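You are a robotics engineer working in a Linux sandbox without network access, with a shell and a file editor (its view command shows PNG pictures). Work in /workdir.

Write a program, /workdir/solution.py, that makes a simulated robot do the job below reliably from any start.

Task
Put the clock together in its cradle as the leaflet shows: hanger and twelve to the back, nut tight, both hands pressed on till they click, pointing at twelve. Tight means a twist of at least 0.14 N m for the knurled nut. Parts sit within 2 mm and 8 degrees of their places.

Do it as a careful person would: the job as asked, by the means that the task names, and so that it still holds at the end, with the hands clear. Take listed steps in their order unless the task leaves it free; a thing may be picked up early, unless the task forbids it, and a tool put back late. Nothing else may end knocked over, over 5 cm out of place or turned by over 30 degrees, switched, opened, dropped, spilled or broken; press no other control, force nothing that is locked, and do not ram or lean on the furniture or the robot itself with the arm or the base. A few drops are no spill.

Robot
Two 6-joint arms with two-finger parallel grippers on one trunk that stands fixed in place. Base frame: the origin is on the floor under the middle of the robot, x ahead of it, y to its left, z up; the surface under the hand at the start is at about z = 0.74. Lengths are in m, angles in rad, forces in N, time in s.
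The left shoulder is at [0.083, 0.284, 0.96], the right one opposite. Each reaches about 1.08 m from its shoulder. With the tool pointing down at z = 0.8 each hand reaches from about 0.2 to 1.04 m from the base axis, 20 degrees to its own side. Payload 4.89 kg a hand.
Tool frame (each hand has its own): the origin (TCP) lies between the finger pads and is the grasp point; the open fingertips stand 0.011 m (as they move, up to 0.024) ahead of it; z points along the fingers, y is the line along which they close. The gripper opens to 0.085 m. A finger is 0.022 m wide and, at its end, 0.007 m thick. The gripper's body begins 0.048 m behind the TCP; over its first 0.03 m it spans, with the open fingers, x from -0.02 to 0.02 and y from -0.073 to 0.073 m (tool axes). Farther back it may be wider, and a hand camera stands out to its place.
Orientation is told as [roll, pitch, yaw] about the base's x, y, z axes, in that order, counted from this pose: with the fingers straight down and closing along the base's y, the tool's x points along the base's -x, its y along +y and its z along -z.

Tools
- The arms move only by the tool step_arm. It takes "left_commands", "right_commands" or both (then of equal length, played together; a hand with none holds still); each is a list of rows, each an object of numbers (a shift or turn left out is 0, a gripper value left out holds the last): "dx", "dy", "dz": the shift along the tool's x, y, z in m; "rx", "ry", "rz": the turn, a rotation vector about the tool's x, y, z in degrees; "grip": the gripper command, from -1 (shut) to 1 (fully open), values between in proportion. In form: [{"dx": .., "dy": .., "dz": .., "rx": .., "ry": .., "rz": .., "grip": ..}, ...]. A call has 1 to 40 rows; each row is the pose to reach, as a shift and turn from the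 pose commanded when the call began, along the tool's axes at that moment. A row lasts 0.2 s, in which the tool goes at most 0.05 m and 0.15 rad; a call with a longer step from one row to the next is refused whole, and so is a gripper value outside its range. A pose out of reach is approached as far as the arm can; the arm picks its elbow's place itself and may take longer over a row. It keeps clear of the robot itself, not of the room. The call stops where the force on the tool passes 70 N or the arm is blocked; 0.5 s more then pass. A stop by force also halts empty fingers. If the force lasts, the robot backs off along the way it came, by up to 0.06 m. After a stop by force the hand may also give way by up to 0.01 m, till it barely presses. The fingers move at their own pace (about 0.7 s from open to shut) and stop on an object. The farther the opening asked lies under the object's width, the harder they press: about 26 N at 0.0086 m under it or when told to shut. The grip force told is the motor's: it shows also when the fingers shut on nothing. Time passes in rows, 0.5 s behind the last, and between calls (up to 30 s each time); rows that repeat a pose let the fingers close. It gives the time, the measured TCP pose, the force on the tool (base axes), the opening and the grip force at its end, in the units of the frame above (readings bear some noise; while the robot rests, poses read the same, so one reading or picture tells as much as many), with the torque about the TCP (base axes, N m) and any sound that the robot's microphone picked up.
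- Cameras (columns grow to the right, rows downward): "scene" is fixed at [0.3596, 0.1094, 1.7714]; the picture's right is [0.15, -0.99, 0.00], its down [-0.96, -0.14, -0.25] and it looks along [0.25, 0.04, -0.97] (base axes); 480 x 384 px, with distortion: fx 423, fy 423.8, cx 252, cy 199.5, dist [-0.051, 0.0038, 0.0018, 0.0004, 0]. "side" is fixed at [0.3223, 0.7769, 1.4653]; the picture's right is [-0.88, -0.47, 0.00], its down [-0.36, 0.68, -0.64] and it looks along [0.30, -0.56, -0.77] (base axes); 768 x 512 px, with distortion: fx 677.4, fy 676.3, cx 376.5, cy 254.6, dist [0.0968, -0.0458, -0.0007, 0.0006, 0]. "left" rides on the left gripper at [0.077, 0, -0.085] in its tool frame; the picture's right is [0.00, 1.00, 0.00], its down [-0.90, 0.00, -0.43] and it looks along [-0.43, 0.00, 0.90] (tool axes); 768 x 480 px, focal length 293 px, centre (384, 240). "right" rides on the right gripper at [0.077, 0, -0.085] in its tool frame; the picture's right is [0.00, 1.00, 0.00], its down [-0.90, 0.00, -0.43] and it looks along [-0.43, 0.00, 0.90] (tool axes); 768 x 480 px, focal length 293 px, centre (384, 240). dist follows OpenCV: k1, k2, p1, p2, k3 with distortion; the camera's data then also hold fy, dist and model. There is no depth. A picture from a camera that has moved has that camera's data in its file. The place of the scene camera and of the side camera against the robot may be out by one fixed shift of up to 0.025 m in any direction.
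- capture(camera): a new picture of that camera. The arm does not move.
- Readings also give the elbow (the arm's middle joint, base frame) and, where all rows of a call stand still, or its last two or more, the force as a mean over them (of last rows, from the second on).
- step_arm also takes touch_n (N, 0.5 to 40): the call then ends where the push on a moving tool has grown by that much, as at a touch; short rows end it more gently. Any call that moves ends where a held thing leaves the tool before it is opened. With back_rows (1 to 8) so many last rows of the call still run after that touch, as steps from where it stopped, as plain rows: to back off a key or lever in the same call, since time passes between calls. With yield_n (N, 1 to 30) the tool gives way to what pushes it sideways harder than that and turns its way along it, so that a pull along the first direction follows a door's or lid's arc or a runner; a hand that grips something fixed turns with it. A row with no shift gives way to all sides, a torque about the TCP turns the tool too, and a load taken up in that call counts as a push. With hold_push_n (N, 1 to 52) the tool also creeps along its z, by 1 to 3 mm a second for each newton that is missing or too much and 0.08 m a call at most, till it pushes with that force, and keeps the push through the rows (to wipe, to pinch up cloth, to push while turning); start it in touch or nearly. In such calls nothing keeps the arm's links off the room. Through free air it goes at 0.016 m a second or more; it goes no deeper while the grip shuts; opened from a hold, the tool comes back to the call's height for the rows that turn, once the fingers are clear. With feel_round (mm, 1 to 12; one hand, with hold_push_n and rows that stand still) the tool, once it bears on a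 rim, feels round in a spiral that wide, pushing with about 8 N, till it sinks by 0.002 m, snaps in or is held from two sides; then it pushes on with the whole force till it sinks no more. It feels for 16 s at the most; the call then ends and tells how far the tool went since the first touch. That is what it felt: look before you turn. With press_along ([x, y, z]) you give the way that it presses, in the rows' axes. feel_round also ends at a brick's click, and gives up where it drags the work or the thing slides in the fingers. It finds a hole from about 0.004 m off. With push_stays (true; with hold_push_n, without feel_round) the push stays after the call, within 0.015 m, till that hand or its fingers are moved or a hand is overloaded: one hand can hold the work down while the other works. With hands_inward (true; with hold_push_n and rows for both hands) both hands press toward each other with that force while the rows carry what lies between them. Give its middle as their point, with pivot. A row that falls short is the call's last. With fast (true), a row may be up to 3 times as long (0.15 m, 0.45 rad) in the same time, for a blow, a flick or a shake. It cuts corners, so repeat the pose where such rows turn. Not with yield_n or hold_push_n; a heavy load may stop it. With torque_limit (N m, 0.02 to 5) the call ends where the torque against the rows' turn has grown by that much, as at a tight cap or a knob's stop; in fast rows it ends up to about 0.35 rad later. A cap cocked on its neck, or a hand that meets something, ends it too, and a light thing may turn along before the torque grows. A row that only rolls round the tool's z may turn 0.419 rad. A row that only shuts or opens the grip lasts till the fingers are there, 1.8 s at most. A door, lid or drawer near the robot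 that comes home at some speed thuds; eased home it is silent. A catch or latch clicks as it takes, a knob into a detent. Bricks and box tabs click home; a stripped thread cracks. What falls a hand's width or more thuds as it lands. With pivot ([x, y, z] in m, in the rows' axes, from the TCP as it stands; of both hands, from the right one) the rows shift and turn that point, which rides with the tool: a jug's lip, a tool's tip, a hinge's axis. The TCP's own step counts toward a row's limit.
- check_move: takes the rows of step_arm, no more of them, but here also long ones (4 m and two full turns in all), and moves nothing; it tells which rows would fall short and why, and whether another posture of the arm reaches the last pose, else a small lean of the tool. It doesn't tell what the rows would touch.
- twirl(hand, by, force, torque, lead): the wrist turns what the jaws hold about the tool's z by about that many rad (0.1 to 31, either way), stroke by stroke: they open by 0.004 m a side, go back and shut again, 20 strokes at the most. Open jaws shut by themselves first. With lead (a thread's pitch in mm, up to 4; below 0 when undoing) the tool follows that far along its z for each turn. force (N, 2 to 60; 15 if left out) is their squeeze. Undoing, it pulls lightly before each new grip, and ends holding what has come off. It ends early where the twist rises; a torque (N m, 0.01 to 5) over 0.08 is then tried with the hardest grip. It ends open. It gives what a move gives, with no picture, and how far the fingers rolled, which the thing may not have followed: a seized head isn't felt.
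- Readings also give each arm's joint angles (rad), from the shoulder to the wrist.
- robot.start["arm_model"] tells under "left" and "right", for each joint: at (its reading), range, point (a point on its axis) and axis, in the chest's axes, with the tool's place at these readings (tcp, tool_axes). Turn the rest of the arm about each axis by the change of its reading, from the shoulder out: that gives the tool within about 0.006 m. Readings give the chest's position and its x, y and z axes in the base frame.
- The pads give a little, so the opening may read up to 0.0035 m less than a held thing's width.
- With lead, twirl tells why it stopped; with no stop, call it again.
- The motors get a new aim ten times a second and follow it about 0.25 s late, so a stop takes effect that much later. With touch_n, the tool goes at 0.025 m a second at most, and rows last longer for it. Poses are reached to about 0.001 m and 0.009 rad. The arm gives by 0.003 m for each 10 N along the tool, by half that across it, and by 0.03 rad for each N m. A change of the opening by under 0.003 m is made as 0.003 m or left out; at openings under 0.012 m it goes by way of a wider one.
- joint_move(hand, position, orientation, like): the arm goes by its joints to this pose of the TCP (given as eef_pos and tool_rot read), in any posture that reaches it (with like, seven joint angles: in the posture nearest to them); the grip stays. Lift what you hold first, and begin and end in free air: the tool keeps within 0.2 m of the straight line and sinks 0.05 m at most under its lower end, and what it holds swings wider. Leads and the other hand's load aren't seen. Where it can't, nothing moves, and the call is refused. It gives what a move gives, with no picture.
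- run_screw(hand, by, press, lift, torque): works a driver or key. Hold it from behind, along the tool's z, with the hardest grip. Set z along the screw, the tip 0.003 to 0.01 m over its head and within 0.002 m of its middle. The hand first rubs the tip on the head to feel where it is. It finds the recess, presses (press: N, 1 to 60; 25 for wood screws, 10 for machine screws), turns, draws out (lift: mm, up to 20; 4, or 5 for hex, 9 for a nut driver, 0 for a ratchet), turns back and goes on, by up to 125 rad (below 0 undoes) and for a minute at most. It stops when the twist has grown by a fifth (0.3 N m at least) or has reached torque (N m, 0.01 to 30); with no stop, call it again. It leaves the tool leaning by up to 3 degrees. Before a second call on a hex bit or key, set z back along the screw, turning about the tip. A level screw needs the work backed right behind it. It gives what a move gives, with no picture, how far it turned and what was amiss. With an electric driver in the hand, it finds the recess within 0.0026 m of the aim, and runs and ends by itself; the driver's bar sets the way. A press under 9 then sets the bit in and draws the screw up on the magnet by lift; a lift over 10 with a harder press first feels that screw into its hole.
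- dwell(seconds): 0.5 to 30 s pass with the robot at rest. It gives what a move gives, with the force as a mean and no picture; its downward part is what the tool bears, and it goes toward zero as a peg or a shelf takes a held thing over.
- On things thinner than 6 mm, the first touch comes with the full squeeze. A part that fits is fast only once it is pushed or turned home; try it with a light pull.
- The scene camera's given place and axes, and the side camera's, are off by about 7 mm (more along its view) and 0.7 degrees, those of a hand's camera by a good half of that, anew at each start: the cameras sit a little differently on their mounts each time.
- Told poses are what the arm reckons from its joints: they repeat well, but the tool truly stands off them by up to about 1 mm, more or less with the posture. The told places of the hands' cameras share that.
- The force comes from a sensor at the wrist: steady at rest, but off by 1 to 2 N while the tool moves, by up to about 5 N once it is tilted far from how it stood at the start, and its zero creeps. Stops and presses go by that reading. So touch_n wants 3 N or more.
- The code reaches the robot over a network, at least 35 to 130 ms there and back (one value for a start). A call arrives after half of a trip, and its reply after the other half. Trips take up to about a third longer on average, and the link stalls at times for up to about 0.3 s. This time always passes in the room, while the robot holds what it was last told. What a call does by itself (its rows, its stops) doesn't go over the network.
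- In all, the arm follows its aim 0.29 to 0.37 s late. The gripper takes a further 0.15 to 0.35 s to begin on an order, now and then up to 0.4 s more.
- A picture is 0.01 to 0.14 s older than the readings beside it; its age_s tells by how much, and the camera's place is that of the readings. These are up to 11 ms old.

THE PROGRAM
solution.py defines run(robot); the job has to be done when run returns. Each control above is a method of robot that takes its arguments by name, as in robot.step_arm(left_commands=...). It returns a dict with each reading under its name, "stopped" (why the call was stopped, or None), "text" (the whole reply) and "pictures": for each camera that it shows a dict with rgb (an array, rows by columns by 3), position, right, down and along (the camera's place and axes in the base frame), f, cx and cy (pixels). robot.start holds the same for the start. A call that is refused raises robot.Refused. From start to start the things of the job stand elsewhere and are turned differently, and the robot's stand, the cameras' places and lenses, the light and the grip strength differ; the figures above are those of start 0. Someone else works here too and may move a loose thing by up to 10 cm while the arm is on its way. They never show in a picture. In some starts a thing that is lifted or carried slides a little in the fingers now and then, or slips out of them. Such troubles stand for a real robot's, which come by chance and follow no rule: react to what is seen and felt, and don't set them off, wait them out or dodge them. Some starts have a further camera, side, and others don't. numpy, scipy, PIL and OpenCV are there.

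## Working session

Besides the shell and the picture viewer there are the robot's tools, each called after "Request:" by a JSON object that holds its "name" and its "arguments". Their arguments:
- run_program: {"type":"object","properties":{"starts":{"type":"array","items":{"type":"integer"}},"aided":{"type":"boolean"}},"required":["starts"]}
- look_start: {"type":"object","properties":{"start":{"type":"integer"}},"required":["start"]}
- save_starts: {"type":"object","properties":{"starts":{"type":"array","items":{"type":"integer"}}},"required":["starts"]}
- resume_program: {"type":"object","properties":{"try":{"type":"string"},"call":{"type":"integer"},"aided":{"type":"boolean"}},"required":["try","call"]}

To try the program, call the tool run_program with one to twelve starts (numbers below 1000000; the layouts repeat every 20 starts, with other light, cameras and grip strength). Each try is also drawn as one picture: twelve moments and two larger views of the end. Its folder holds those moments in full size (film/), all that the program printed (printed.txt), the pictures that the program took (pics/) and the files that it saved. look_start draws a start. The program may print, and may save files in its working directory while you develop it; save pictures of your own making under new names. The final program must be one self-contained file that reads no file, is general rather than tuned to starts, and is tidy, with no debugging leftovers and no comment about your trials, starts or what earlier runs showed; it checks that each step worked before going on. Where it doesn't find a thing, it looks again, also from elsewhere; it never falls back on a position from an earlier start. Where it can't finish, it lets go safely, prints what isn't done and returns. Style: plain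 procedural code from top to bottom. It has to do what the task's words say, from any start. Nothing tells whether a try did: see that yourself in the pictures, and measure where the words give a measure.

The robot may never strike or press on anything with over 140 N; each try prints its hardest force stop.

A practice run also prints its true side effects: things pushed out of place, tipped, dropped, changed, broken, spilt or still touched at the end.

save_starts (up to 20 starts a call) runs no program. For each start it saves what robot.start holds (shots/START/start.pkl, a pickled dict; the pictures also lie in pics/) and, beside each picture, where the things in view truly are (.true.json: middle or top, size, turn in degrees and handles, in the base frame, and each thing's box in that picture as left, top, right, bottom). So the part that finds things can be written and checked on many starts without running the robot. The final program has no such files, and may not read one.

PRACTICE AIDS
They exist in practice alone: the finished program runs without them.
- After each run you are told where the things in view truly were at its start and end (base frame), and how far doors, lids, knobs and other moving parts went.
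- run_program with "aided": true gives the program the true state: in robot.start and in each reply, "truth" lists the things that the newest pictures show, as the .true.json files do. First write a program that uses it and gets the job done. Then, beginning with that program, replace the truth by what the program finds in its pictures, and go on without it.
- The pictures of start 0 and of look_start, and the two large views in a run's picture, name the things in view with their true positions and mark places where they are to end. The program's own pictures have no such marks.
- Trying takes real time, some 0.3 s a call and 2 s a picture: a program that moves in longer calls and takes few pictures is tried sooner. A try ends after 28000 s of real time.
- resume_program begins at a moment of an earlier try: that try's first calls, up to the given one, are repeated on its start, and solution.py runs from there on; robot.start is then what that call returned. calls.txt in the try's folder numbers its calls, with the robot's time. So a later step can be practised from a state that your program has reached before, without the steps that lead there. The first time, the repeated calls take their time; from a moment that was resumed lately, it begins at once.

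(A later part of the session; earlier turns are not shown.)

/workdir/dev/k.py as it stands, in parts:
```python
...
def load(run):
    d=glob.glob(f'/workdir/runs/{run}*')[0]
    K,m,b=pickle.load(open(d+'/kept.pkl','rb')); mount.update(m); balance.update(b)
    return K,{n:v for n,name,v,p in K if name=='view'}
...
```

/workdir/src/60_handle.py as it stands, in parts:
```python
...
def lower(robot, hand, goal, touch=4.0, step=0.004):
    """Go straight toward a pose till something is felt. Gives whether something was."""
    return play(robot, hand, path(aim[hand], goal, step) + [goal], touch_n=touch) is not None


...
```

Request:
{"name": "resume_program", "arguments": {"try": "017_start1", "call": 252, "aided": true}}

```text
start 1: the program ran to its end; ended at 696 s after 46 calls; force stops 0; side effects: ck minute is still touched; picture: runs/018_start1/film.png
truly, at the start (base frame, m): clock movement middle [0.603, 0.015, 0.763], turned 23.0 degrees; rubber washer middle [0.492, -0.085, 0.756], turned -95.0 degrees; poured clock face middle [0.53, 0.257, 0.818], turned -86.0 degrees; brass washer middle [0.488, -0.14, 0.756], turned -95.0 degrees; knurled nut middle [0.425, -0.277, 0.744], turned -167.0 degrees; hour hand middle [0.598, -0.119, 0.758], turned -95.0 degrees; minute hand middle [0.604, -0.18, 0.758], turned -95.0 degrees; dial rest middle [0.53, 0.257, 0.777], turned -114.0 degrees; clock parts board middle [0.555, -0.146, 0.747], turned -95.0 degrees; leaflet middle [0.847, 0.188, 0.873], turned -103.0 degrees
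truly, at the end (base frame, m): poured clock face middle [0.634, 0.119, 0.823], turned -91.0 degrees; brass washer middle [0.634, 0.119, 0.827], turned -97.0 degrees; knurled nut middle [0.635, 0.12, 0.831], turned -177.0 degrees; hour hand middle [0.653, 0.119, 0.839], turned -91.0 degrees; minute hand middle [0.664, 0.119, 0.861], turned -91.0 degrees; dial rest middle [0.53, 0.257, 0.777], turned -114.0 degrees; leaflet middle [0.847, 0.188, 0.873], turned -103.0 degrees; clock parts board middle [0.556, -0.146, 0.747], turned -95.0 degrees
[247] try {} [ 1.09 -0.26  3.17] [ 0.89 -0.06  2.87  2.    2.   -2.85] [-1.5, -0.6, 7.3] None
[252] try {} [ 0.19 -1.16  3.07] [ 0.39 -0.66 -0.33  0.    0.   -2.85] [-0.2, 0.5, 6.7] None
[257] try {} [-1.51  1.14  4.27] [-1.41  1.34  4.17  0.    0.   -2.85] [-1.7, -0.5, 7.9] None
[262] try {'yield_n': 1} [ 0.99 -0.06  3.17] [ 0.69 -0.16 -0.63  2.   -2.   -2.85] [0.0, 1.6, 6.1] None
[267] try {'yield_n': 1} [-0.41 -1.36  3.27] [-0.01 -1.16 -0.53  2.   -2.   -2.85] [0.9, 2.3, 8.3] None
[272] try {'yield_n': 1} [-1.81  0.84  3.97] [-1.71  1.04  3.97  0.    0.   -2.85] [-0.6, 0.3, 6.0] None
[277] try {'feel_round': 2} [0.99 0.04 2.87] [  0.39  -0.06  -0.73  -2.    -5.   -14.85] [-0.2, 0.4, 6.9] None
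['time: 647.9', 'the right tool went since the first touch: [-0.0002, -0.0002, -0.0001]']
[282] try {'feel_round': 2} [-0.31 -1.46  3.07] [  0.19  -0.86  -0.63   5.     2.   -14.85] [-1.8, 1.7, 6.6] None
['time: 671.0', 'the right tool went since the first touch: [0.0004, 0.0002, -0.0001]']
[287] try {'feel_round': 2} [-1.91  1.14  3.97] [-0.81  0.14 -0.83 -2.    5.   22.15] [1.6, -0.8, 6.0] None
['time: 693.6', 'the right tool went since the first touch: [0.0014, -0.001, -0.0047]']
[290] in hand minute hand [-0.55  0.1  19.56] was [-0.38  0.09 19.62] tilt 1.395 support 0.751
```

```bash
cd /workdir
cat > dev/t12.py <<'E'
import glob,json,numpy as np
CR=json.load(open('dev/cradles.json'))
for s in range(20):
    T={}
    for f in glob.glob(f'shots/{s}/pics/*.true.json'):
        d=json.load(open(f)); d=d if isinstance(d,list) else d.get('things',d)
        for t in d: T[t['name']]=t
    C=np.round((np.array(CR[str(s)])-[.035,.02])/.05)*.05+[.035,.02]
    def P(n,o=0):
        if n not in T: return np.array([np.nan]*2)
        a=np.radians(T[n]['yaw']+90); return np.array(T[n]['centre'][:2])-o*np.array([np.cos(a),np.sin(a)])
    M=P('clock movement',.011); n=np.linalg.norm
    L=T['leaflet']; a=np.radians(L['yaw']+90); u=np.array([np.cos(a),np.sin(a)])
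    print(s,'mov: cradle %.3f dial %.3f reachR %.2f L %.2f leaf %.2f| cradle reach %.3f | to cradle:'%(n(M-C),n(M-P('poured clock face')),n(M-[.06,-.42]),n(M-[.06,.42]),(P('leaflet')-M)@u,n(C-[.06,-.42])),*['%s %.3f'%(k[:4],n(P(k,o)-C)) for k,o in (('hour hand',.0175),('minute hand',.0285),('knurled nut',0),('brass washer',0))],'nutz',T.get('knurled nut',{}).get('centre',[0]*3)[2],T.get('knurled nut',{}).get('tilt'))
E
python3 dev/t12.py
```

```text
0 mov: cradle 0.135 dial 0.211 reachR 0.77 L 0.55 leaf 0.33| cradle reach 0.859 | to cradle: hour 0.328 minu 0.380 knur 0.375 bras 0.406 nutz 0.752 0
1 mov: cradle 0.118 dial 0.264 reachR 0.69 L 0.69 leaf 0.19| cradle reach 0.789 | to cradle: hour 0.244 minu 0.303 knur 0.449 bras 0.299 nutz 0.744 0Traceback (most recent call last):
  File "/workdir/dev/t12.py", line 13, in <module>
    L=T['leaflet']; a=np.radians(L['yaw']+90); u=np.array([np.cos(a),np.sin(a)])
      ~^^^^^^^^^^^
KeyError: 'leaflet'
```

```bash
cd /workdir; ls -la . src dev; cat src/10_motion.py src/20_camera.py src/30_shapes.py
```

```text
.:
total 92
drwxr-xr-x 10 agent agent  4096 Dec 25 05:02 .
drwxr-xr-x 22 root  root   4096 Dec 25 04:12 ..
drwxr-xr-x  2 agent agent  4096 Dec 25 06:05 __pycache__
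drwxr-xr-x  2 agent agent  4096 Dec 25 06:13 dev
drwxr-xr-x  2 agent agent  4096 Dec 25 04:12 pics
drwxr-xr-x 29 agent agent  4096 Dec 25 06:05 runs
drwxr-xr-x 22 agent agent  4096 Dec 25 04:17 shots
-rw-r--r--  1 agent agent 46237 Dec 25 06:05 solution.py
drwxr-xr-x  2 agent agent  4096 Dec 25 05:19 src
drwxr-xr-x  3 agent agent  4096 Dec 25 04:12 start0
drwxr-xr-x  2 agent agent  4096 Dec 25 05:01 v

dev:
total 196
drwxr-xr-x  2 agent agent 4096 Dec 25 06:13 .
drwxr-xr-x 10 agent agent 4096 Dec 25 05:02 ..
-rw-r--r--  1 agent agent 2848 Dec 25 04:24 ba.py
-rw-r--r--  1 agent agent 2620 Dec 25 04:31 base.py
-rwxr-xr-x  1 agent agent  167 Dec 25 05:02 build.sh
-rw-r--r--  1 agent agent 2485 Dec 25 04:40 collect.py
-rw-r--r--  1 agent agent 1607 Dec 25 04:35 crad.py
-rw-r--r--  1 agent agent  430 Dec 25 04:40 cradles.json
-rw-r--r--  1 agent agent 1949 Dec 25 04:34 dots.py
-rw-r--r--  1 agent agent 2156 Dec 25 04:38 dots2.py
-rw-r--r--  1 agent agent  808 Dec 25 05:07 e1.py
-rw-r--r--  1 agent agent  448 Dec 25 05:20 full.py
-rw-r--r--  1 agent agent 2625 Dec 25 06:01 harness.py
-rw-r--r--  1 agent agent 2497 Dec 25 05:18 k.py
-rw-r--r--  1 agent agent  843 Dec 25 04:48 lib.py
-rw-r--r--  1 agent agent 1380 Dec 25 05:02 m1.py
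-rw-r--r--  1 agent agent 4906 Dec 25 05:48 m2.py
-rw-r--r--  1 agent agent 2028 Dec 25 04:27 meas.py
-rw-r--r--  1 agent agent  393 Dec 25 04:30 meas2.py
-rw-r--r--  1 agent agent  590 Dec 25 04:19 mont.py
-rw-r--r--  1 agent agent  293 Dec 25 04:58 mount0.pkl
-rw-r--r--  1 agent agent  293 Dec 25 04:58 mount1.pkl
-rw-r--r--  1 agent agent  293 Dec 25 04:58 mount10.pkl
-rw-r--r--  1 agent agent  293 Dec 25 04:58 mount11.pkl
-rw-r--r--  1 agent agent  293 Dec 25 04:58 mount14.pkl
-rw-r--r--  1 agent agent  293 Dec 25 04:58 mount16.pkl
-rw-r--r--  1 agent agent  293 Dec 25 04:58 mount18.pkl
-rw-r--r--  1 agent agent  293 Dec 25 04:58 mount19.pkl
-rw-r--r--  1 agent agent  293 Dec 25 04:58 mount2.pkl
-rw-r--r--  1 agent agent  293 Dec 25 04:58 mount4.pkl
-rw-r--r--  1 agent agent  293 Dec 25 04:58 mount7.pkl
-rw-r--r--  1 agent agent  293 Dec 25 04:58 mount9.pkl
-rw-r--r--  1 agent agent  976 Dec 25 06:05 r.py
-rw-r--r--  1 agent agent 1727 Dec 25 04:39 simcal.py
-rw-r--r--  1 agent agent  783 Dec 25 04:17 sum.py
-rw-r--r--  1 agent agent  402 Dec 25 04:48 t1.py
-rw-r--r--  1 agent agent  719 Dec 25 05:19 t10.py
-rw-r--r--  1 agent agent  567 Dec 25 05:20 t11.py
-rw-r--r--  1 agent agent 1063 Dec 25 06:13 t12.py
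-rw-r--r--  1 agent agent 1131 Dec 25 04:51 t2.py
-rw-r--r--  1 agent agent  193 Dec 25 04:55 t3.py
-rw-r--r--  1 agent agent 1484 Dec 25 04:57 t4.py
-rw-r--r--  1 agent agent  505 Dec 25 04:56 t5.py
-rw-r--r--  1 agent agent  562 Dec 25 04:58 t6.py
-rw-r--r--  1 agent agent 1208 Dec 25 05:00 t7.py
-rw-r--r--  1 agent agent  855 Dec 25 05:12 t8.py
-rw-r--r--  1 agent agent  385 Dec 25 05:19 t9.py
-rw-r--r--  1 agent agent  176 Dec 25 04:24 x0.npy

src:
total 56
drwxr-xr-x  2 agent agent 4096 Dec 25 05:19 .
drwxr-xr-x 10 agent agent 4096 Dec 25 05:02 ..
-rw-r--r--  1 agent agent 3860 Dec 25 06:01 10_motion.py
-rw-r--r--  1 agent agent 3045 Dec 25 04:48 20_camera.py
-rw-r--r--  1 agent agent 6499 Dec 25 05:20 30_shapes.py
-rw-r--r--  1 agent agent 8764 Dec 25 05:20 40_vision.py
-rw-r--r--  1 agent agent 1484 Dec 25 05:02 45_calibrate.py
-rw-r--r--  1 agent agent 3335 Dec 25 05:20 48_measure.py
-rw-r--r--  1 agent agent 3767 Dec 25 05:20 50_find.py
-rw-r--r--  1 agent agent 3195 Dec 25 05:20 60_handle.py
-rw-r--r--  1 agent agent 3781 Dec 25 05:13 70_dial.py
import cv2
import numpy as np
from scipy.optimize import least_squares
from scipy.spatial.transform import Rotation

UP = np.array([0.0, 0.0, 1.0])
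TOOL_DOWN = np.diag([-1.0, 1.0, -1.0])
FULL_OPENING = 0.085
TIP = 0.0241                    # fingertips ahead of the TCP, jaws half shut or less
CAMERA_PLACE = np.array([0.077, 0.0, -0.085])
CAMERA_AXES = np.array([[0.0, -0.90283, -0.43], [1.0, 0.0, 0.0], [0.0, -0.43, 0.90283]])

now = {}                        # the latest readings
aim = {}                        # per hand: commanded x, y, z, roll, pitch, yaw
mount = {}                      # per hand: the camera's shift and turn off its told mount
balance = {}                    # per hand: colour gains that make the table grey


class Trouble(Exception):
    """A step that could not be done."""


def wrap(angle):
    return (angle + np.pi) % (2 * np.pi) - np.pi


def unit(vector):
    return vector / np.maximum(np.linalg.norm(vector, axis=-1, keepdims=True), 1e-12)


def heading(angle):
    return np.array([np.cos(angle), np.sin(angle), 0.0])


def turn(rpy):
    return Rotation.from_euler('xyz', rpy).as_matrix()


def tool_axes(pose):
    return turn(pose[3:]) @ TOOL_DOWN


def tool_pose(place, yaw=0.0, pitch=0.0, roll=0.0):
    return np.r_[place, roll, pitch, yaw]


def raised(pose, by):
    return pose + np.r_[0.0, 0.0, by, 0.0, 0.0, 0.0]


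def read_pose(hand):
    pose = np.r_[now[hand + '_eef_pos'], now[hand + '_tool_rot']]
    if hand in aim:
        pose[5] = aim[hand][5] + wrap(pose[5] - aim[hand][5])
    return pose


def path(start, goal, step):
    count = max(np.linalg.norm(goal[:3] - start[:3]) / step, np.abs(goal[3:] - start[3:]).sum() / 0.14, 1)
    return list(np.linspace(start, goal, int(np.ceil(count)) + 1)[1:])


def rows_for(hand, poses):
    axes = tool_axes(aim[hand])
    rows = []
    for pose in poses:
        shift = axes.T @ (pose[:3] - aim[hand][:3])
        twist = Rotation.from_matrix(axes.T @ tool_axes(pose)).as_rotvec(degrees=True)
        rows.append(dict(zip(('dx', 'dy', 'dz', 'rx', 'ry', 'rz'), map(float, [*shift, *twist]))))
    return rows


def play(robot, hand, poses, **options):
    """Run the tool through these poses. Gives the reason for a stop, or None."""
    for first in range(0, len(poses), 20):
        part = poses[first:first + 20]
        now.update(robot.step_arm(**{hand + '_commands': rows_for(hand, part)}, **options))
        if now['stopped']:
            aim[hand] = read_pose(hand)
            return now['stopped']
        aim[hand] = part[-1].copy()
    return None


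def move(robot, hand, *goals, step=0.04):
    """Move through free air by way of these poses and come to rest. Gives what was amiss, or None."""
    for route in (goals, goals[-1:]):
        poses = [aim[hand]]
        for goal in route:
            poses += path(poses[-1], goal, step)
        stop = play(robot, hand, poses[1:] + [poses[-1]] * 2)
        if stop:
            return stop
        miss = read_pose(hand) - aim[hand]
        if np.linalg.norm(miss[:3]) < 0.0015 and np.abs(miss[3:]).max() < 0.02:
            aim[hand] += 0.4 * miss
            return None
        aim[hand] += miss
    return 'the pose is out of reach'


def set_jaws(robot, hand, opening):
    command = float(np.clip(2 * opening / FULL_OPENING - 1, -1, 1))
    now.update(robot.step_arm(**{hand + '_commands': [{'grip': command}]}))


def look(robot, hand):
    picture = robot.capture(camera=hand)['pictures'][hand]
    axes = np.column_stack([picture['right'], picture['down'], picture['along']])
    return {'hand': hand, 'rgb': np.asarray(picture['rgb']), 'f': picture['f'],
            'centre': np.array([picture['cx'], picture['cy']]), 'opening': now[hand + '_width'],
            'place': np.array(now[hand + '_eef_pos']),
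            'axes': Rotation.from_matrix(axes @ CAMERA_AXES.T).as_matrix()}


def camera(view, error=None):
    """Place and axes of the camera that took this view."""
    error = mount[view['hand']] if error is None else error
    return (view['place'] + view['axes'] @ (CAMERA_PLACE + error[:3]),
            view['axes'] @ Rotation.from_rotvec(error[3:]).as_matrix() @ CAMERA_AXES)


def project(view, points, error=None):
    place, axes = camera(view, error)
    local = (points - place) @ axes
    return local[..., :2] / np.maximum(local[..., 2:], 1e-3) * view['f'] + view['centre']


def sample(image, pixels):
    grid = pixels.astype(np.float32).reshape(len(pixels), -1, 2)
    values = cv2.remap(image, grid, None, cv2.INTER_LINEAR, borderMode=cv2.BORDER_REPLICATE)
    return values.reshape(pixels.shape[:-1] + image.shape[2:])


def colours(view):
    """The picture with its colour cast taken out."""
    if 'colours' not in view:
        view['colours'] = view['rgb'].astype(np.float32) * balance[view['hand']]
    return view['colours']


def set_balance(hand, views):
    """Most of what a survey shows is grey table."""
    pixels = np.concatenate([v['rgb'][20:280:4, 100:-100:4].reshape(-1, 3) for v in views]).astype(float) + 1
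    grey = np.median(pixels / pixels.mean(1, keepdims=True), 0)
    balance[hand] = (1 / 255 / grey).astype(np.float32)


def clear_of_gripper(view):
    """Mask of the picture's pixels that show neither the fingers nor the gripper's body."""
    if 'clear' not in view:
        mask = np.full(view['rgb'].shape[:2], 255, np.uint8)
        half = view['opening'] / 2
        tip = TIP - 0.013 * max(0.0, (half - 0.02) / 0.0225) ** 2
        margin = 0.0007 if mount[view['hand']].any() else 0.005
        finger = [(0.011, half - margin, tip + margin), (0.011, half + 0.008 + margin, tip + margin),
                  (0.012, half + 0.016 + margin, tip - 0.03), (0.012, half - margin, tip - 0.04)]
        linkage = [(0.016, half + 0.003, tip - 0.03), (0.02, half + 0.036, tip - 0.03),
                   (0.02, 0.08, -0.055), (0.02, min(half, 0.012), -0.05)]
        body = [(0.02, -0.08, -0.042), (0.02, 0.08, -0.042), (0.02, 0.08, -0.07), (0.02, -0.08, -0.07)]
        for part in (finger, linkage, body):
            for side in (-1, 1):
                corners = np.array([(sign * x, side * y, z) for x, y, z in part for sign in (-1, 1)])
                pixels = project(view, view['place'] + corners @ view['axes'].T)
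                cv2.fillConvexPoly(mask, cv2.convexHull(np.round(pixels).astype(np.int32)), 0)
        mask[:3], mask[-3:], mask[:, :3], mask[:, -3:] = 0, 0, 0, 0
        view['clear'] = mask
    return view['clear']


def plan_view(view, middle, reach, cell):
    """The view redrawn from straight above on the level of middle: rows along x, columns along y."""
    count = int(reach / cell)
    steps = np.arange(-count, count + 1) * cell
    grid = middle + steps[:, None, None] * [1, 0, 0] + steps[None, :, None] * [0, 1, 0]
    pixels = project(view, grid)
    return sample(colours(view), pixels), sample(clear_of_gripper(view), pixels) > 250


# The parts. Each has its origin in the middle of its top face and its x axis toward
# the hanger, the twelve or the tip. Outlines are given in mm.

def frame(place, axes=np.eye(3)):
    matrix = np.eye(4)
    matrix[:3, :3], matrix[:3, 3] = axes, place
    return matrix


def placed(pose, points):
    return points @ pose[:3, :3].T + pose[:3, 3]


def yaw_of(pose):
    return np.arctan2(pose[1, 0], pose[0, 0])


def tilt_of(pose):
    return np.arccos(np.clip(pose[2, 2], -1, 1))


def arc(radius, middle=(0, 0), first=0.0, last=360.0, count=24):
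    angles = np.radians(np.linspace(first, last, count + 1))
    return np.c_[np.cos(angles), np.sin(angles)] * radius + middle


def rounded_square(half, radius):
    signs = ((1, 1), (-1, 1), (-1, -1), (1, -1))
    corners = [arc(radius, np.multiply(s, half - radius), 90 * i, 90 * i + 90, 6) for i, s in enumerate(signs)]
    return np.vstack(corners + [corners[0][:1]])


def trace(line, z, gap):
    """Evenly spaced points along a line, and the normals to the right of its way."""
    line = np.asarray(line, float)
    length = np.r_[0, np.cumsum(np.linalg.norm(np.diff(line, axis=0), axis=1))]
    count = max(2, int(length[-1] / gap))
    at = (np.arange(count) + 0.5) * length[-1] / count
    points, ahead, behind = (np.c_[np.interp(at + d, length, line[:, 0]), np.interp(at + d, length, line[:, 1])]
                             for d in (0, gap / 3, -gap / 3))
    way = unit(ahead - behind)
    return np.c_[points, np.full(count, z)] / 1000, np.c_[way[:, 1], -way[:, 0], np.zeros(count)]


def wall(line, top, bottom, gap=1.0, crease=False):
    """Edges of an upright wall: its top shows where it faces away (1), its foot where it faces the camera (-1)."""
    edges = [(*trace(line, top, gap), 0 if crease else 1)]
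    return edges if bottom is None else edges + [(*trace(line, bottom, gap), -1)]


def spots(lines, z=0.0, gap=2.0):
    return np.vstack([trace(line, z, gap)[0] for line in lines])


def circle(radius, middle=(0, 0)):
    return arc(radius, middle, count=72)


def leanings(yaws=(0,), lean=0.0):
    flat = [turn([0, 0, np.radians(yaw)]) for yaw in yaws]
    return np.array(flat + [Rotation.from_rotvec(lean * heading(a)).as_matrix()
                            for a in np.arange(12 if lean else 0) * np.pi / 6])


def ring_shape(colour, outer, inner, height):
    face = spots([circle(inner + 1.8), circle((inner + outer) / 2), circle(outer - 1.6)])
    cues = [(colour, face, spots([circle(outer + 1.8), circle(outer + 3.5)]))]
    if colour != 'dark':
        cues.append((colour, face, spots([circle(1.0), circle(inner - 1.7)], gap=1.0)))
    thick = height > 3
    edges = wall(circle(outer), -0.2, 0.2 - height, 0.7, thick)
    edges += wall(circle(inner)[::-1], -0.2, None if thick else 0.2 - height, 0.7, thick)
    return {'cues': cues, 'edges': edges, 'turns': leanings(lean=0.55), 'round': True,
            'radius': outer / 1000, 'height': height / 1000}


def hand_shape(colour, hole, root, waist, widest, length):
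    upper = np.array([(length, 0.4), (waist, widest), (6.6, root)])
    tail = np.array([(-6.6, 3.2), (-18, 4.2), (-18, -4.2), (-6.6, -3.2)])
    blade = np.vstack([upper[::-1] * [1, -1], upper])
    edges = wall(blade, -1.9, -4.1, 1.5) + wall(tail, -1.9, -4.1)
    edges += wall(circle(7.1), -0.2, None, 0.5, True) + wall(circle(hole)[::-1], -0.1, None, 0.6, True)
    for first in (40, 220):
        edges += wall(arc(7.1, first=first, last=first + 100), -0.2, -5.8, 0.7)[1:]
    cues = [(colour, spots([circle(5.0)]), spots([arc(10.5, first=a, last=a + 100) for a in (40, 220)]))]
    cues.append(('dark', spots([circle(hole / 4)], -0.5, 0.8), spots([circle(5.0)])))
    for first, last in ((-16, -9), (9, length / 2), (length / 2, length - 10)):
        inside = spots([[(first, y), (last, y)] for y in (-1, 1)], -2)
        cues.append((colour, inside, spots([[(first, y), (last, y)] for y in (-8.5, 8.5)], -2)))
    return {'cues': cues, 'edges': edges, 'turns': leanings(range(0, 360, 3)), 'radius': 0.0072, 'height': 0.006}


def movement_shape():
    hanger = [(28, -8.9), (50, -8.9), (50, 8.9), (28, 8.9)]
    body = spots([rounded_square(25, 6), rounded_square(20, 5)], gap=5)
    bush = np.array([(0, 0, z / 1000) for z in range(2, 15, 2)])
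    cues = [('dark', body, spots([rounded_square(37, 14)], -8, 5)), ('yellow', bush, body)]
    return {'cues': cues, 'edges': wall(rounded_square(28, 7.5), -0.3, -15.7, 1.5), 'posts': SHAFT,
            'hanger': wall(hanger, -0.5, -1.8) + wall(circle(3.9, (42, 0))[::-1], -0.5, -1.8),
            'turns': leanings(range(0, 90, 5)), 'radius': 0.004, 'height': 0.016}


def cradle_shape():
    edges, clips = wall(rounded_square(33.7, 1.5), -0.4, None, 2.0), []
    for index, signs in enumerate(((1, 1), (-1, 1), (-1, -1), (1, -1))):
        inner, middle, outer = (arc(r, np.multiply(signs, 20.8), 90 * index, 90 * index + 90) for r in (7.7, 9.7, 11.7))
        edges += wall(np.vstack([outer, inner[::-1], outer[:1]]), 7, 0, 0.8)
        clips.append(middle)
    top = spots([rounded_square(8, 4), rounded_square(20, 14), circle(25)], gap=5)
    return {'cues': [('wood', top, spots([clip], 6.5)) for clip in clips], 'edges': edges,
            'turns': leanings(range(-45, 45, 3))}


def dial_shape():
    hours = [80 * heading(np.pi / 6 * hour)[:2] for hour in range(1, 12)]
    between = [80 * heading(np.pi / 6 * (hour + 0.5))[:2] for hour in range(12)]
    edges = wall(circle(89.9), -0.3, -5.7, 6.0)
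    for dot in hours:
        edges += wall(circle(2.7, dot), 0, None, 1.2, True)
    gaps = spots([circle(1.0, middle) for middle in between], gap=3)
    cues = [('blue', spots([circle(86), circle(74)], gap=8), spots([circle(96), circle(100)], -3, 8))]
    marks = [('yellow', spots([circle(0.8, dot) for dot in hours], gap=2), gaps),
             ('yellow', spots([[(73, -4), (73, 4), (75, 3), (75, -3)]], gap=1.5), gaps)]
    return {'cues': cues, 'marks': marks, 'edges': edges, 'turns': leanings(), 'height': 0.006}


SHAFT = [(0.0039, 0.002, 0.014), (0.0026, 0.0185, 0.023), (0.00175, 0.0255, 0.029)]    # radius, from, to
SHAPES = {'cradle': cradle_shape(), 'movement': movement_shape(), 'dial': dial_shape(),
          'rubber washer': ring_shape('dark', 13, 4.4, 2), 'brass washer': ring_shape('yellow', 10.5, 4.4, 1.6),
          'nut': ring_shape('pale', 10.4, 4.2, 7),
          'hour hand': hand_shape('yellow', 2.9, 3.3, 35, 5.2, 53),
          'minute hand': hand_shape('pale', 2.0, 3.1, 50, 3.9, 75)}
```

```bash
cd /workdir; cat src/40_vision.py src/45_calibrate.py src/48_measure.py
```

```text
def channel(view, name):
    """A picture of one colour quality, scaled so that a clear difference is about 2."""
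    if name not in view:
        red, green, blue = cv2.split(cv2.GaussianBlur(colours(view), (0, 0), 0.6))
        most = np.maximum(np.maximum(red, green), blue) + 0.05
        if name == 'dark':
            view[name] = -np.log(most) / 0.14
        elif name == 'pale':
            view[name] = np.log(np.minimum(np.minimum(red, green), blue) + 0.05) / 0.06
        elif name == 'yellow':
            view[name] = np.clip(np.minimum(2 * green - red - blue, red - blue) / most, 0, 0.25) / 0.04
        elif name == 'blue':
            view[name] = np.clip((blue - red) / most, 0, 0.16) / 0.04
        else:
            view[name] = np.clip((red - blue) / most, 0, 0.4) / 0.07
    return view[name]


def likeness(view, cues, places, turns):
    """For each pose, how well the colours on and beside the part differ as they should (1 at best)."""
    scores = []
    for name, on, off in cues:
        pixels = project(view, places[:, None] + np.vstack([on, off]) @ turns.transpose(0, 2, 1))
        values = sample(channel(view, name), pixels)
        seen = sample(clear_of_gripper(view), pixels) > 250
        level = (values[:, :len(on)].mean(1) + values[:, len(on):].mean(1)) / 2
        votes = np.tanh(values - level[:, None]) * seen
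        scores.append((votes[:, :len(on)].mean(1) - votes[:, len(on):].mean(1)) / 2)
    return (np.min(scores, 0) + np.mean(scores, 0)) / 2


def candidates(view, cues, middle, reach, count):
    """Places on the level of middle where the part's colours, averaged over all its turns, fit best."""
    name, on, off = cues[0]
    size = np.linalg.norm(off[:, :2], axis=1).max()
    cell = np.clip(size / 16, 0.001, 0.002)
    steps = np.arange(-int(reach / cell), int(reach / cell) + 1) * cell
    grid = middle + steps[:, None, None] * [1, 0, 0] + steps[None, :, None] * [0, 1, 0]
    pixels = project(view, grid)
    span = np.arange(-int(size / cell) - 2, int(size / cell) + 3) * cell
    radii = np.hypot(span[:, None], span[None, :])
    weights = []
    for points in (on, off):
        weight = np.exp(-((radii[..., None] - np.linalg.norm(points[:, :2], axis=1)) / cell) ** 2).sum(2)
        weights.append((weight / weight.sum()).astype(np.float32))
    plan = sample(channel(view, name), pixels)
    inside, outside = (cv2.filter2D(plan, -1, weight) for weight in weights)
    unrest = np.sqrt(np.maximum(cv2.filter2D(plan * plan, -1, weights[0]) - inside ** 2, 0))
    score = (inside - outside) / (unrest + 1.5)
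    score[cv2.filter2D((sample(clear_of_gripper(view), pixels) > 250).astype(np.float32), -1, weights[0]) < 0.7] = 0
    peaks = np.argwhere((score == cv2.dilate(score, np.ones((9, 9)))) & (score > 0.25))
    peaks = sorted(peaks, key=lambda peak: -score[tuple(peak)])[:count]
    return [grid[tuple(peak)] for peak in peaks], cell


def detect(view, kind, middle, reach, count=8):
    """Likely poses of a part in one view, as (score, pose), the best first."""
    shape = SHAPES[kind]
    places, cell = candidates(view, shape['cues'], middle, reach, count)
    around = np.array([(x, y, 0) for x in range(-2, 3) for y in range(-2, 3)])
    found = []
    for place in places:
        turns = shape['turns']
        for step in (2.0 * cell, cell, 0.4 * cell):
            pairs = np.array([(a, t) for a in range(len(around)) for t in range(len(turns))])
            scores = likeness(view, shape['cues'], place + step * around[pairs[:, 0]], turns[pairs[:, 1]])
            order = pairs[np.argsort(-scores)]
            place, turns = place + step * around[order[0, 0]], turns[list(dict.fromkeys(order[:, 1]))[:6]]
        found.append((scores.max(), frame(place, turns[0])))
    return sorted(found, key=lambda item: -item[0])


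def shown_edges(view, edges, posts, pose):
    """The points of the part's edges that this view can show, and the ways in which the edges run there."""
    eye = pose[:3, :3].T @ (camera(view)[0] - pose[:3, 3])
    points, ways = [], []
    for spot, normal, side in edges:
        keep = side * np.sum((eye - spot) * normal, axis=1) <= 0
        points.append(spot[keep])
        ways.append(np.cross(UP, normal[keep]))
    for radius, low, high in posts:
        heights = np.arange(low, high, 0.0005)[:, None]
        for sign in (-1, 1):
            points.append(sign * radius * unit(np.cross(UP, eye)) + heights * UP)
            ways.append(np.ones_like(heights) * UP)
    return np.vstack(points), np.vstack(ways)


def drawn_edges(view, edges, posts, pose):
    """The part's edge points that no finger hides, with their pixels and their normals in the picture."""
    points, ways = shown_edges(view, edges, posts, pose)
    pixels = project(view, placed(pose, points))
    along = unit(project(view, placed(pose, points + 1e-4 * ways)) - pixels)
    keep = sample(clear_of_gripper(view), pixels) > 250
    return points[keep], pixels[keep], along[keep, ::-1] * [1, -1]


def contrast(view, pixels, normal):
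    """How much the colour changes across these pixels."""
    if 'smooth' not in view:
        view['smooth'] = cv2.GaussianBlur(colours(view), (0, 0), 0.6)
    ahead, behind = (sample(view['smooth'], pixels + side * normal) for side in (0.75, -0.75))
    return np.linalg.norm(ahead - behind, axis=-1) / (np.linalg.norm(ahead + behind, axis=-1) ** 0.5 + 0.1)


def snap(views, edges, posts, pose, reach, depth=0.0, step=0.0005):
    """Shift a pose, by reach within the part's plane and by depth out of it, to where its edges meet most contrast."""
    across, up = (np.arange(-int(far / step), int(far / step) + 1) * step for far in (reach, depth))
    shifts = np.array([(x, y, z) for x in across for y in across for z in up])
    score = -np.linalg.norm(shifts, axis=1)
    for view in views:
        points, _, normal = drawn_edges(view, edges, posts, pose)
        if len(points):
            every = len(points) // 150 + 1
            pixels = project(view, placed(pose, points[::every] + shifts[:, None]))
            score += np.tanh(contrast(view, pixels, normal[::every]) / 0.08).mean(1)
    return pose @ frame(shifts[score.argmax()])


def find_edges(view, edges, posts, pose, reach):
    """Look across each expected edge for the real one. Gives the points seen, their pixels, normals and strengths."""
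    points, pixels, normal = drawn_edges(view, edges, posts, pose)
    if not len(points):
        return points, pixels, normal, np.zeros(0)
    offsets = np.arange(-reach - 0.25, reach + 0.26, 0.25)
    slope = contrast(view, pixels[:, None] + offsets[:, None] * normal[:, None], normal[:, None])
    peak = (slope[:, 1:-1] >= slope[:, :-2]) & (slope[:, 1:-1] > slope[:, 2:])
    merit = peak * slope[:, 1:-1] * np.exp(-(offsets[1:-1] / reach) ** 2)
    rows, best = np.arange(len(points)), merit.argmax(1) + 1
    before, top, after = slope[rows, best - 1], slope[rows, best], slope[rows, best + 1]
    offset = offsets[best] + 0.125 * np.clip((after - before) / np.maximum(2 * top - before - after, 1e-6), -1, 1)
    strength = np.clip((top - 0.012) / 0.04, 0, 1) * peak.any(1)
    return points, pixels + offset[:, None] * normal, normal, strength


def nudged(pose, change, axes):
    return frame(pose[:3, 3] + axes @ change[:3], Rotation.from_rotvec(axes @ change[3:]).as_matrix() @ pose[:3, :3])


def fit(views, edges, posts, start, spread, axes=np.eye(3), reaches=(4, 3, 2, 1.5)):
    """Refine a pose till the part's edges lie on those in the views.

    spread tells how far start may be off, along and about axes. Gives the pose and the share of edges met.
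    """
    change, pose, support = np.zeros(6), start, 0.0
    for reach in reaches:
        hits = [find_edges(view, edges, posts, pose, reach) for view in views]
        strength = np.concatenate([hit[3] for hit in hits])
        if len(strength) < 12:
            return start, 0.0

        def misses(trial):
            at = nudged(start, trial, axes)
            return np.concatenate([np.sum((project(view, placed(at, points)) - pixels) * normal, axis=1)
                                   for view, (points, pixels, normal, _) in zip(views, hits)])

        for _ in range(4):
            miss = misses(change)
            slopes = np.column_stack([(misses(change + step) - miss) / 1e-6 for step in np.eye(6) * 1e-6])
            weight = strength / (1 + (miss / (0.3 * reach)) ** 2)
            stiffness = slopes.T @ (slopes * weight[:, None]) + np.diag(1 / np.square(spread))
            change = change - np.linalg.solve(stiffness, slopes.T @ (weight * miss) + change / np.square(spread))
        pose = nudged(start, change, axes)
        support = np.mean(strength * np.exp(-(misses(change) / 0.9) ** 2))
    return pose, support


def calibrate(hand, views, edges, guesses):
    """Work out how the camera sits on its mount from many views of a few small round things.

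    Gives whether the views agree.
    """
    mount[hand] = np.zeros(6)
    state = np.r_[mount[hand], np.ravel(guesses)]
    for reach in (0.012, 0.002, 0.001):
        sightings = []
        for view in views:
            for index, place in enumerate(state[6:].reshape(-1, 3)):
                pose = snap([view], edges, [], frame(place), reach)
                pose, support = fit([view], edges, [], pose, [0.003] * 3 + [1e-5] * 3, reaches=(3, 2, 1.5))
                if support > 0.5:
                    sightings.append((view, index, project(view, pose[:3, 3])))
        if len({id(view) for view, _, _ in sightings}) < 0.75 * len(views):
            return False

        def misses(trial):
            places = trial[6:].reshape(-1, 3)
            seen = [(project(view, places[index], trial[:6]) - pixel) / 0.25 for view, index, pixel in sightings]
            return np.r_[np.ravel(seen), trial[:3] / 0.004, trial[3:6] / 0.008, (places - guesses).ravel() / 0.02]

        state = least_squares(misses, state, loss='soft_l1', x_scale=0.001).x
        mount[hand] = state[:6]
        for view in views:
            view.pop('clear', None)
    log('cal', hand, mount[hand] * 1000, len(sightings), np.sqrt(np.mean(misses(state)[:2 * len(sightings)] ** 2)) * .25)
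    return np.median(np.abs(misses(state)[:2 * len(sightings)])) < 1.5


def sightings(views, kind, levels):
    """Poses of a part on which two or more of these distant views agree, the likeliest first."""
    seen = []
    for number, view in enumerate(views):
        ahead = view['place'] - 0.03 * view['axes'][:, 0]
        for level in levels:
            seen += [(score, number, pose) for score, pose in detect(view, kind, np.r_[ahead[:2], level], 0.33, 16)]
    ranked = []
    for own, _, pose in seen:
        scores = np.zeros(len(views))
        for score, number, other in seen:
            if np.linalg.norm(other[:3, 3] - pose[:3, 3]) < 0.012:
                scores[number] = max(scores[number], score)
        third, second = np.sort(scores)[-3:-1]
        if second > 0.5 and own == scores.max():
            ranked.append((own + second + 0.3 * third, pose))
    return [pose for _, pose in sorted(ranked, key=lambda item: -item[0])]


def agreement(views, cues, places, turns):
    return np.mean([likeness(view, cues, places, turns) for view in views], 0)


def refine(views, kind, pose):
    """Fit a part to close views, lying flat unless it clearly leans. Gives its pose and the share of edges met."""
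    shape = SHAPES[kind]
    edges, posts = shape['edges'], shape.get('posts', [])
    spin = 1e-5 if shape.get('round') else 0.1
    flat = frame(pose[:3, 3], turn([0, 0, yaw_of(pose)]))
    flat = fit(views, edges, posts, snap(views, edges, posts, flat, 0.002, 0.002), [0.003] * 3 + [1e-5, 1e-5, spin])
    free = fit(views, edges, posts, snap(views, edges, posts, pose, 0.002, 0.002), [0.003] * 3 + [0.2, 0.2, spin])
    return free if tilt_of(free[0]) > (0.2 if shape.get('round') else 0.05) and free[1] > flat[1] + 0.04 else flat


def orient(views, kind, pose):
    """Turn a pose so that its x axis points to the dial's twelve or the movement's hanger."""
    shape = SHAPES[kind]
    if 'marks' in shape:
        turns = pose[:3, :3] @ leanings(np.arange(0, 360, 0.5))
        scores = agreement(views, shape['marks'], np.tile(pose[:3, 3], (len(turns), 1)), turns)
        return frame(pose[:3, 3], turns[scores.argmax()])
    if 'hanger' in shape:
        poses = [pose @ frame(np.zeros(3), quarter) for quarter in leanings(range(0, 360, 90))]
        return max(poses, key=lambda at: fit(views, shape['hanger'], [], at, [1e-4] * 6, reaches=(1.5,))[1])
    return pose


def measure(views, kind, middle, reach):
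    """The pose of a part within reach of middle, from close views from different sides, or None."""
    cues = SHAPES[kind]['cues']
    best, merit = None, 0.35
    for view in views:
        for score, pose in detect(view, kind, middle, reach, 6)[:2]:
            ray = unit(pose[:3, 3] - camera(view)[0])
            places = pose[:3, 3] + np.arange(-0.024, 0.0241, 0.001)[:, None] * ray
            scores = agreement(views, cues, places, np.tile(pose[:3, :3], (len(places), 1, 1)))
            if scores.max() < 0.3:
                continue
            pose = frame(places[scores.argmax()], pose[:3, :3])
            pose, support = refine(views, kind, orient(views, kind, pose) if kind == 'dial' else pose)
            worth = support * max(0, agreement(views, cues, pose[None, :3, 3], pose[None, :3, :3])[0]) ** 0.5
            if worth > merit:
                best, merit = pose, worth
    return None if best is None else orient(views, kind, best)
```

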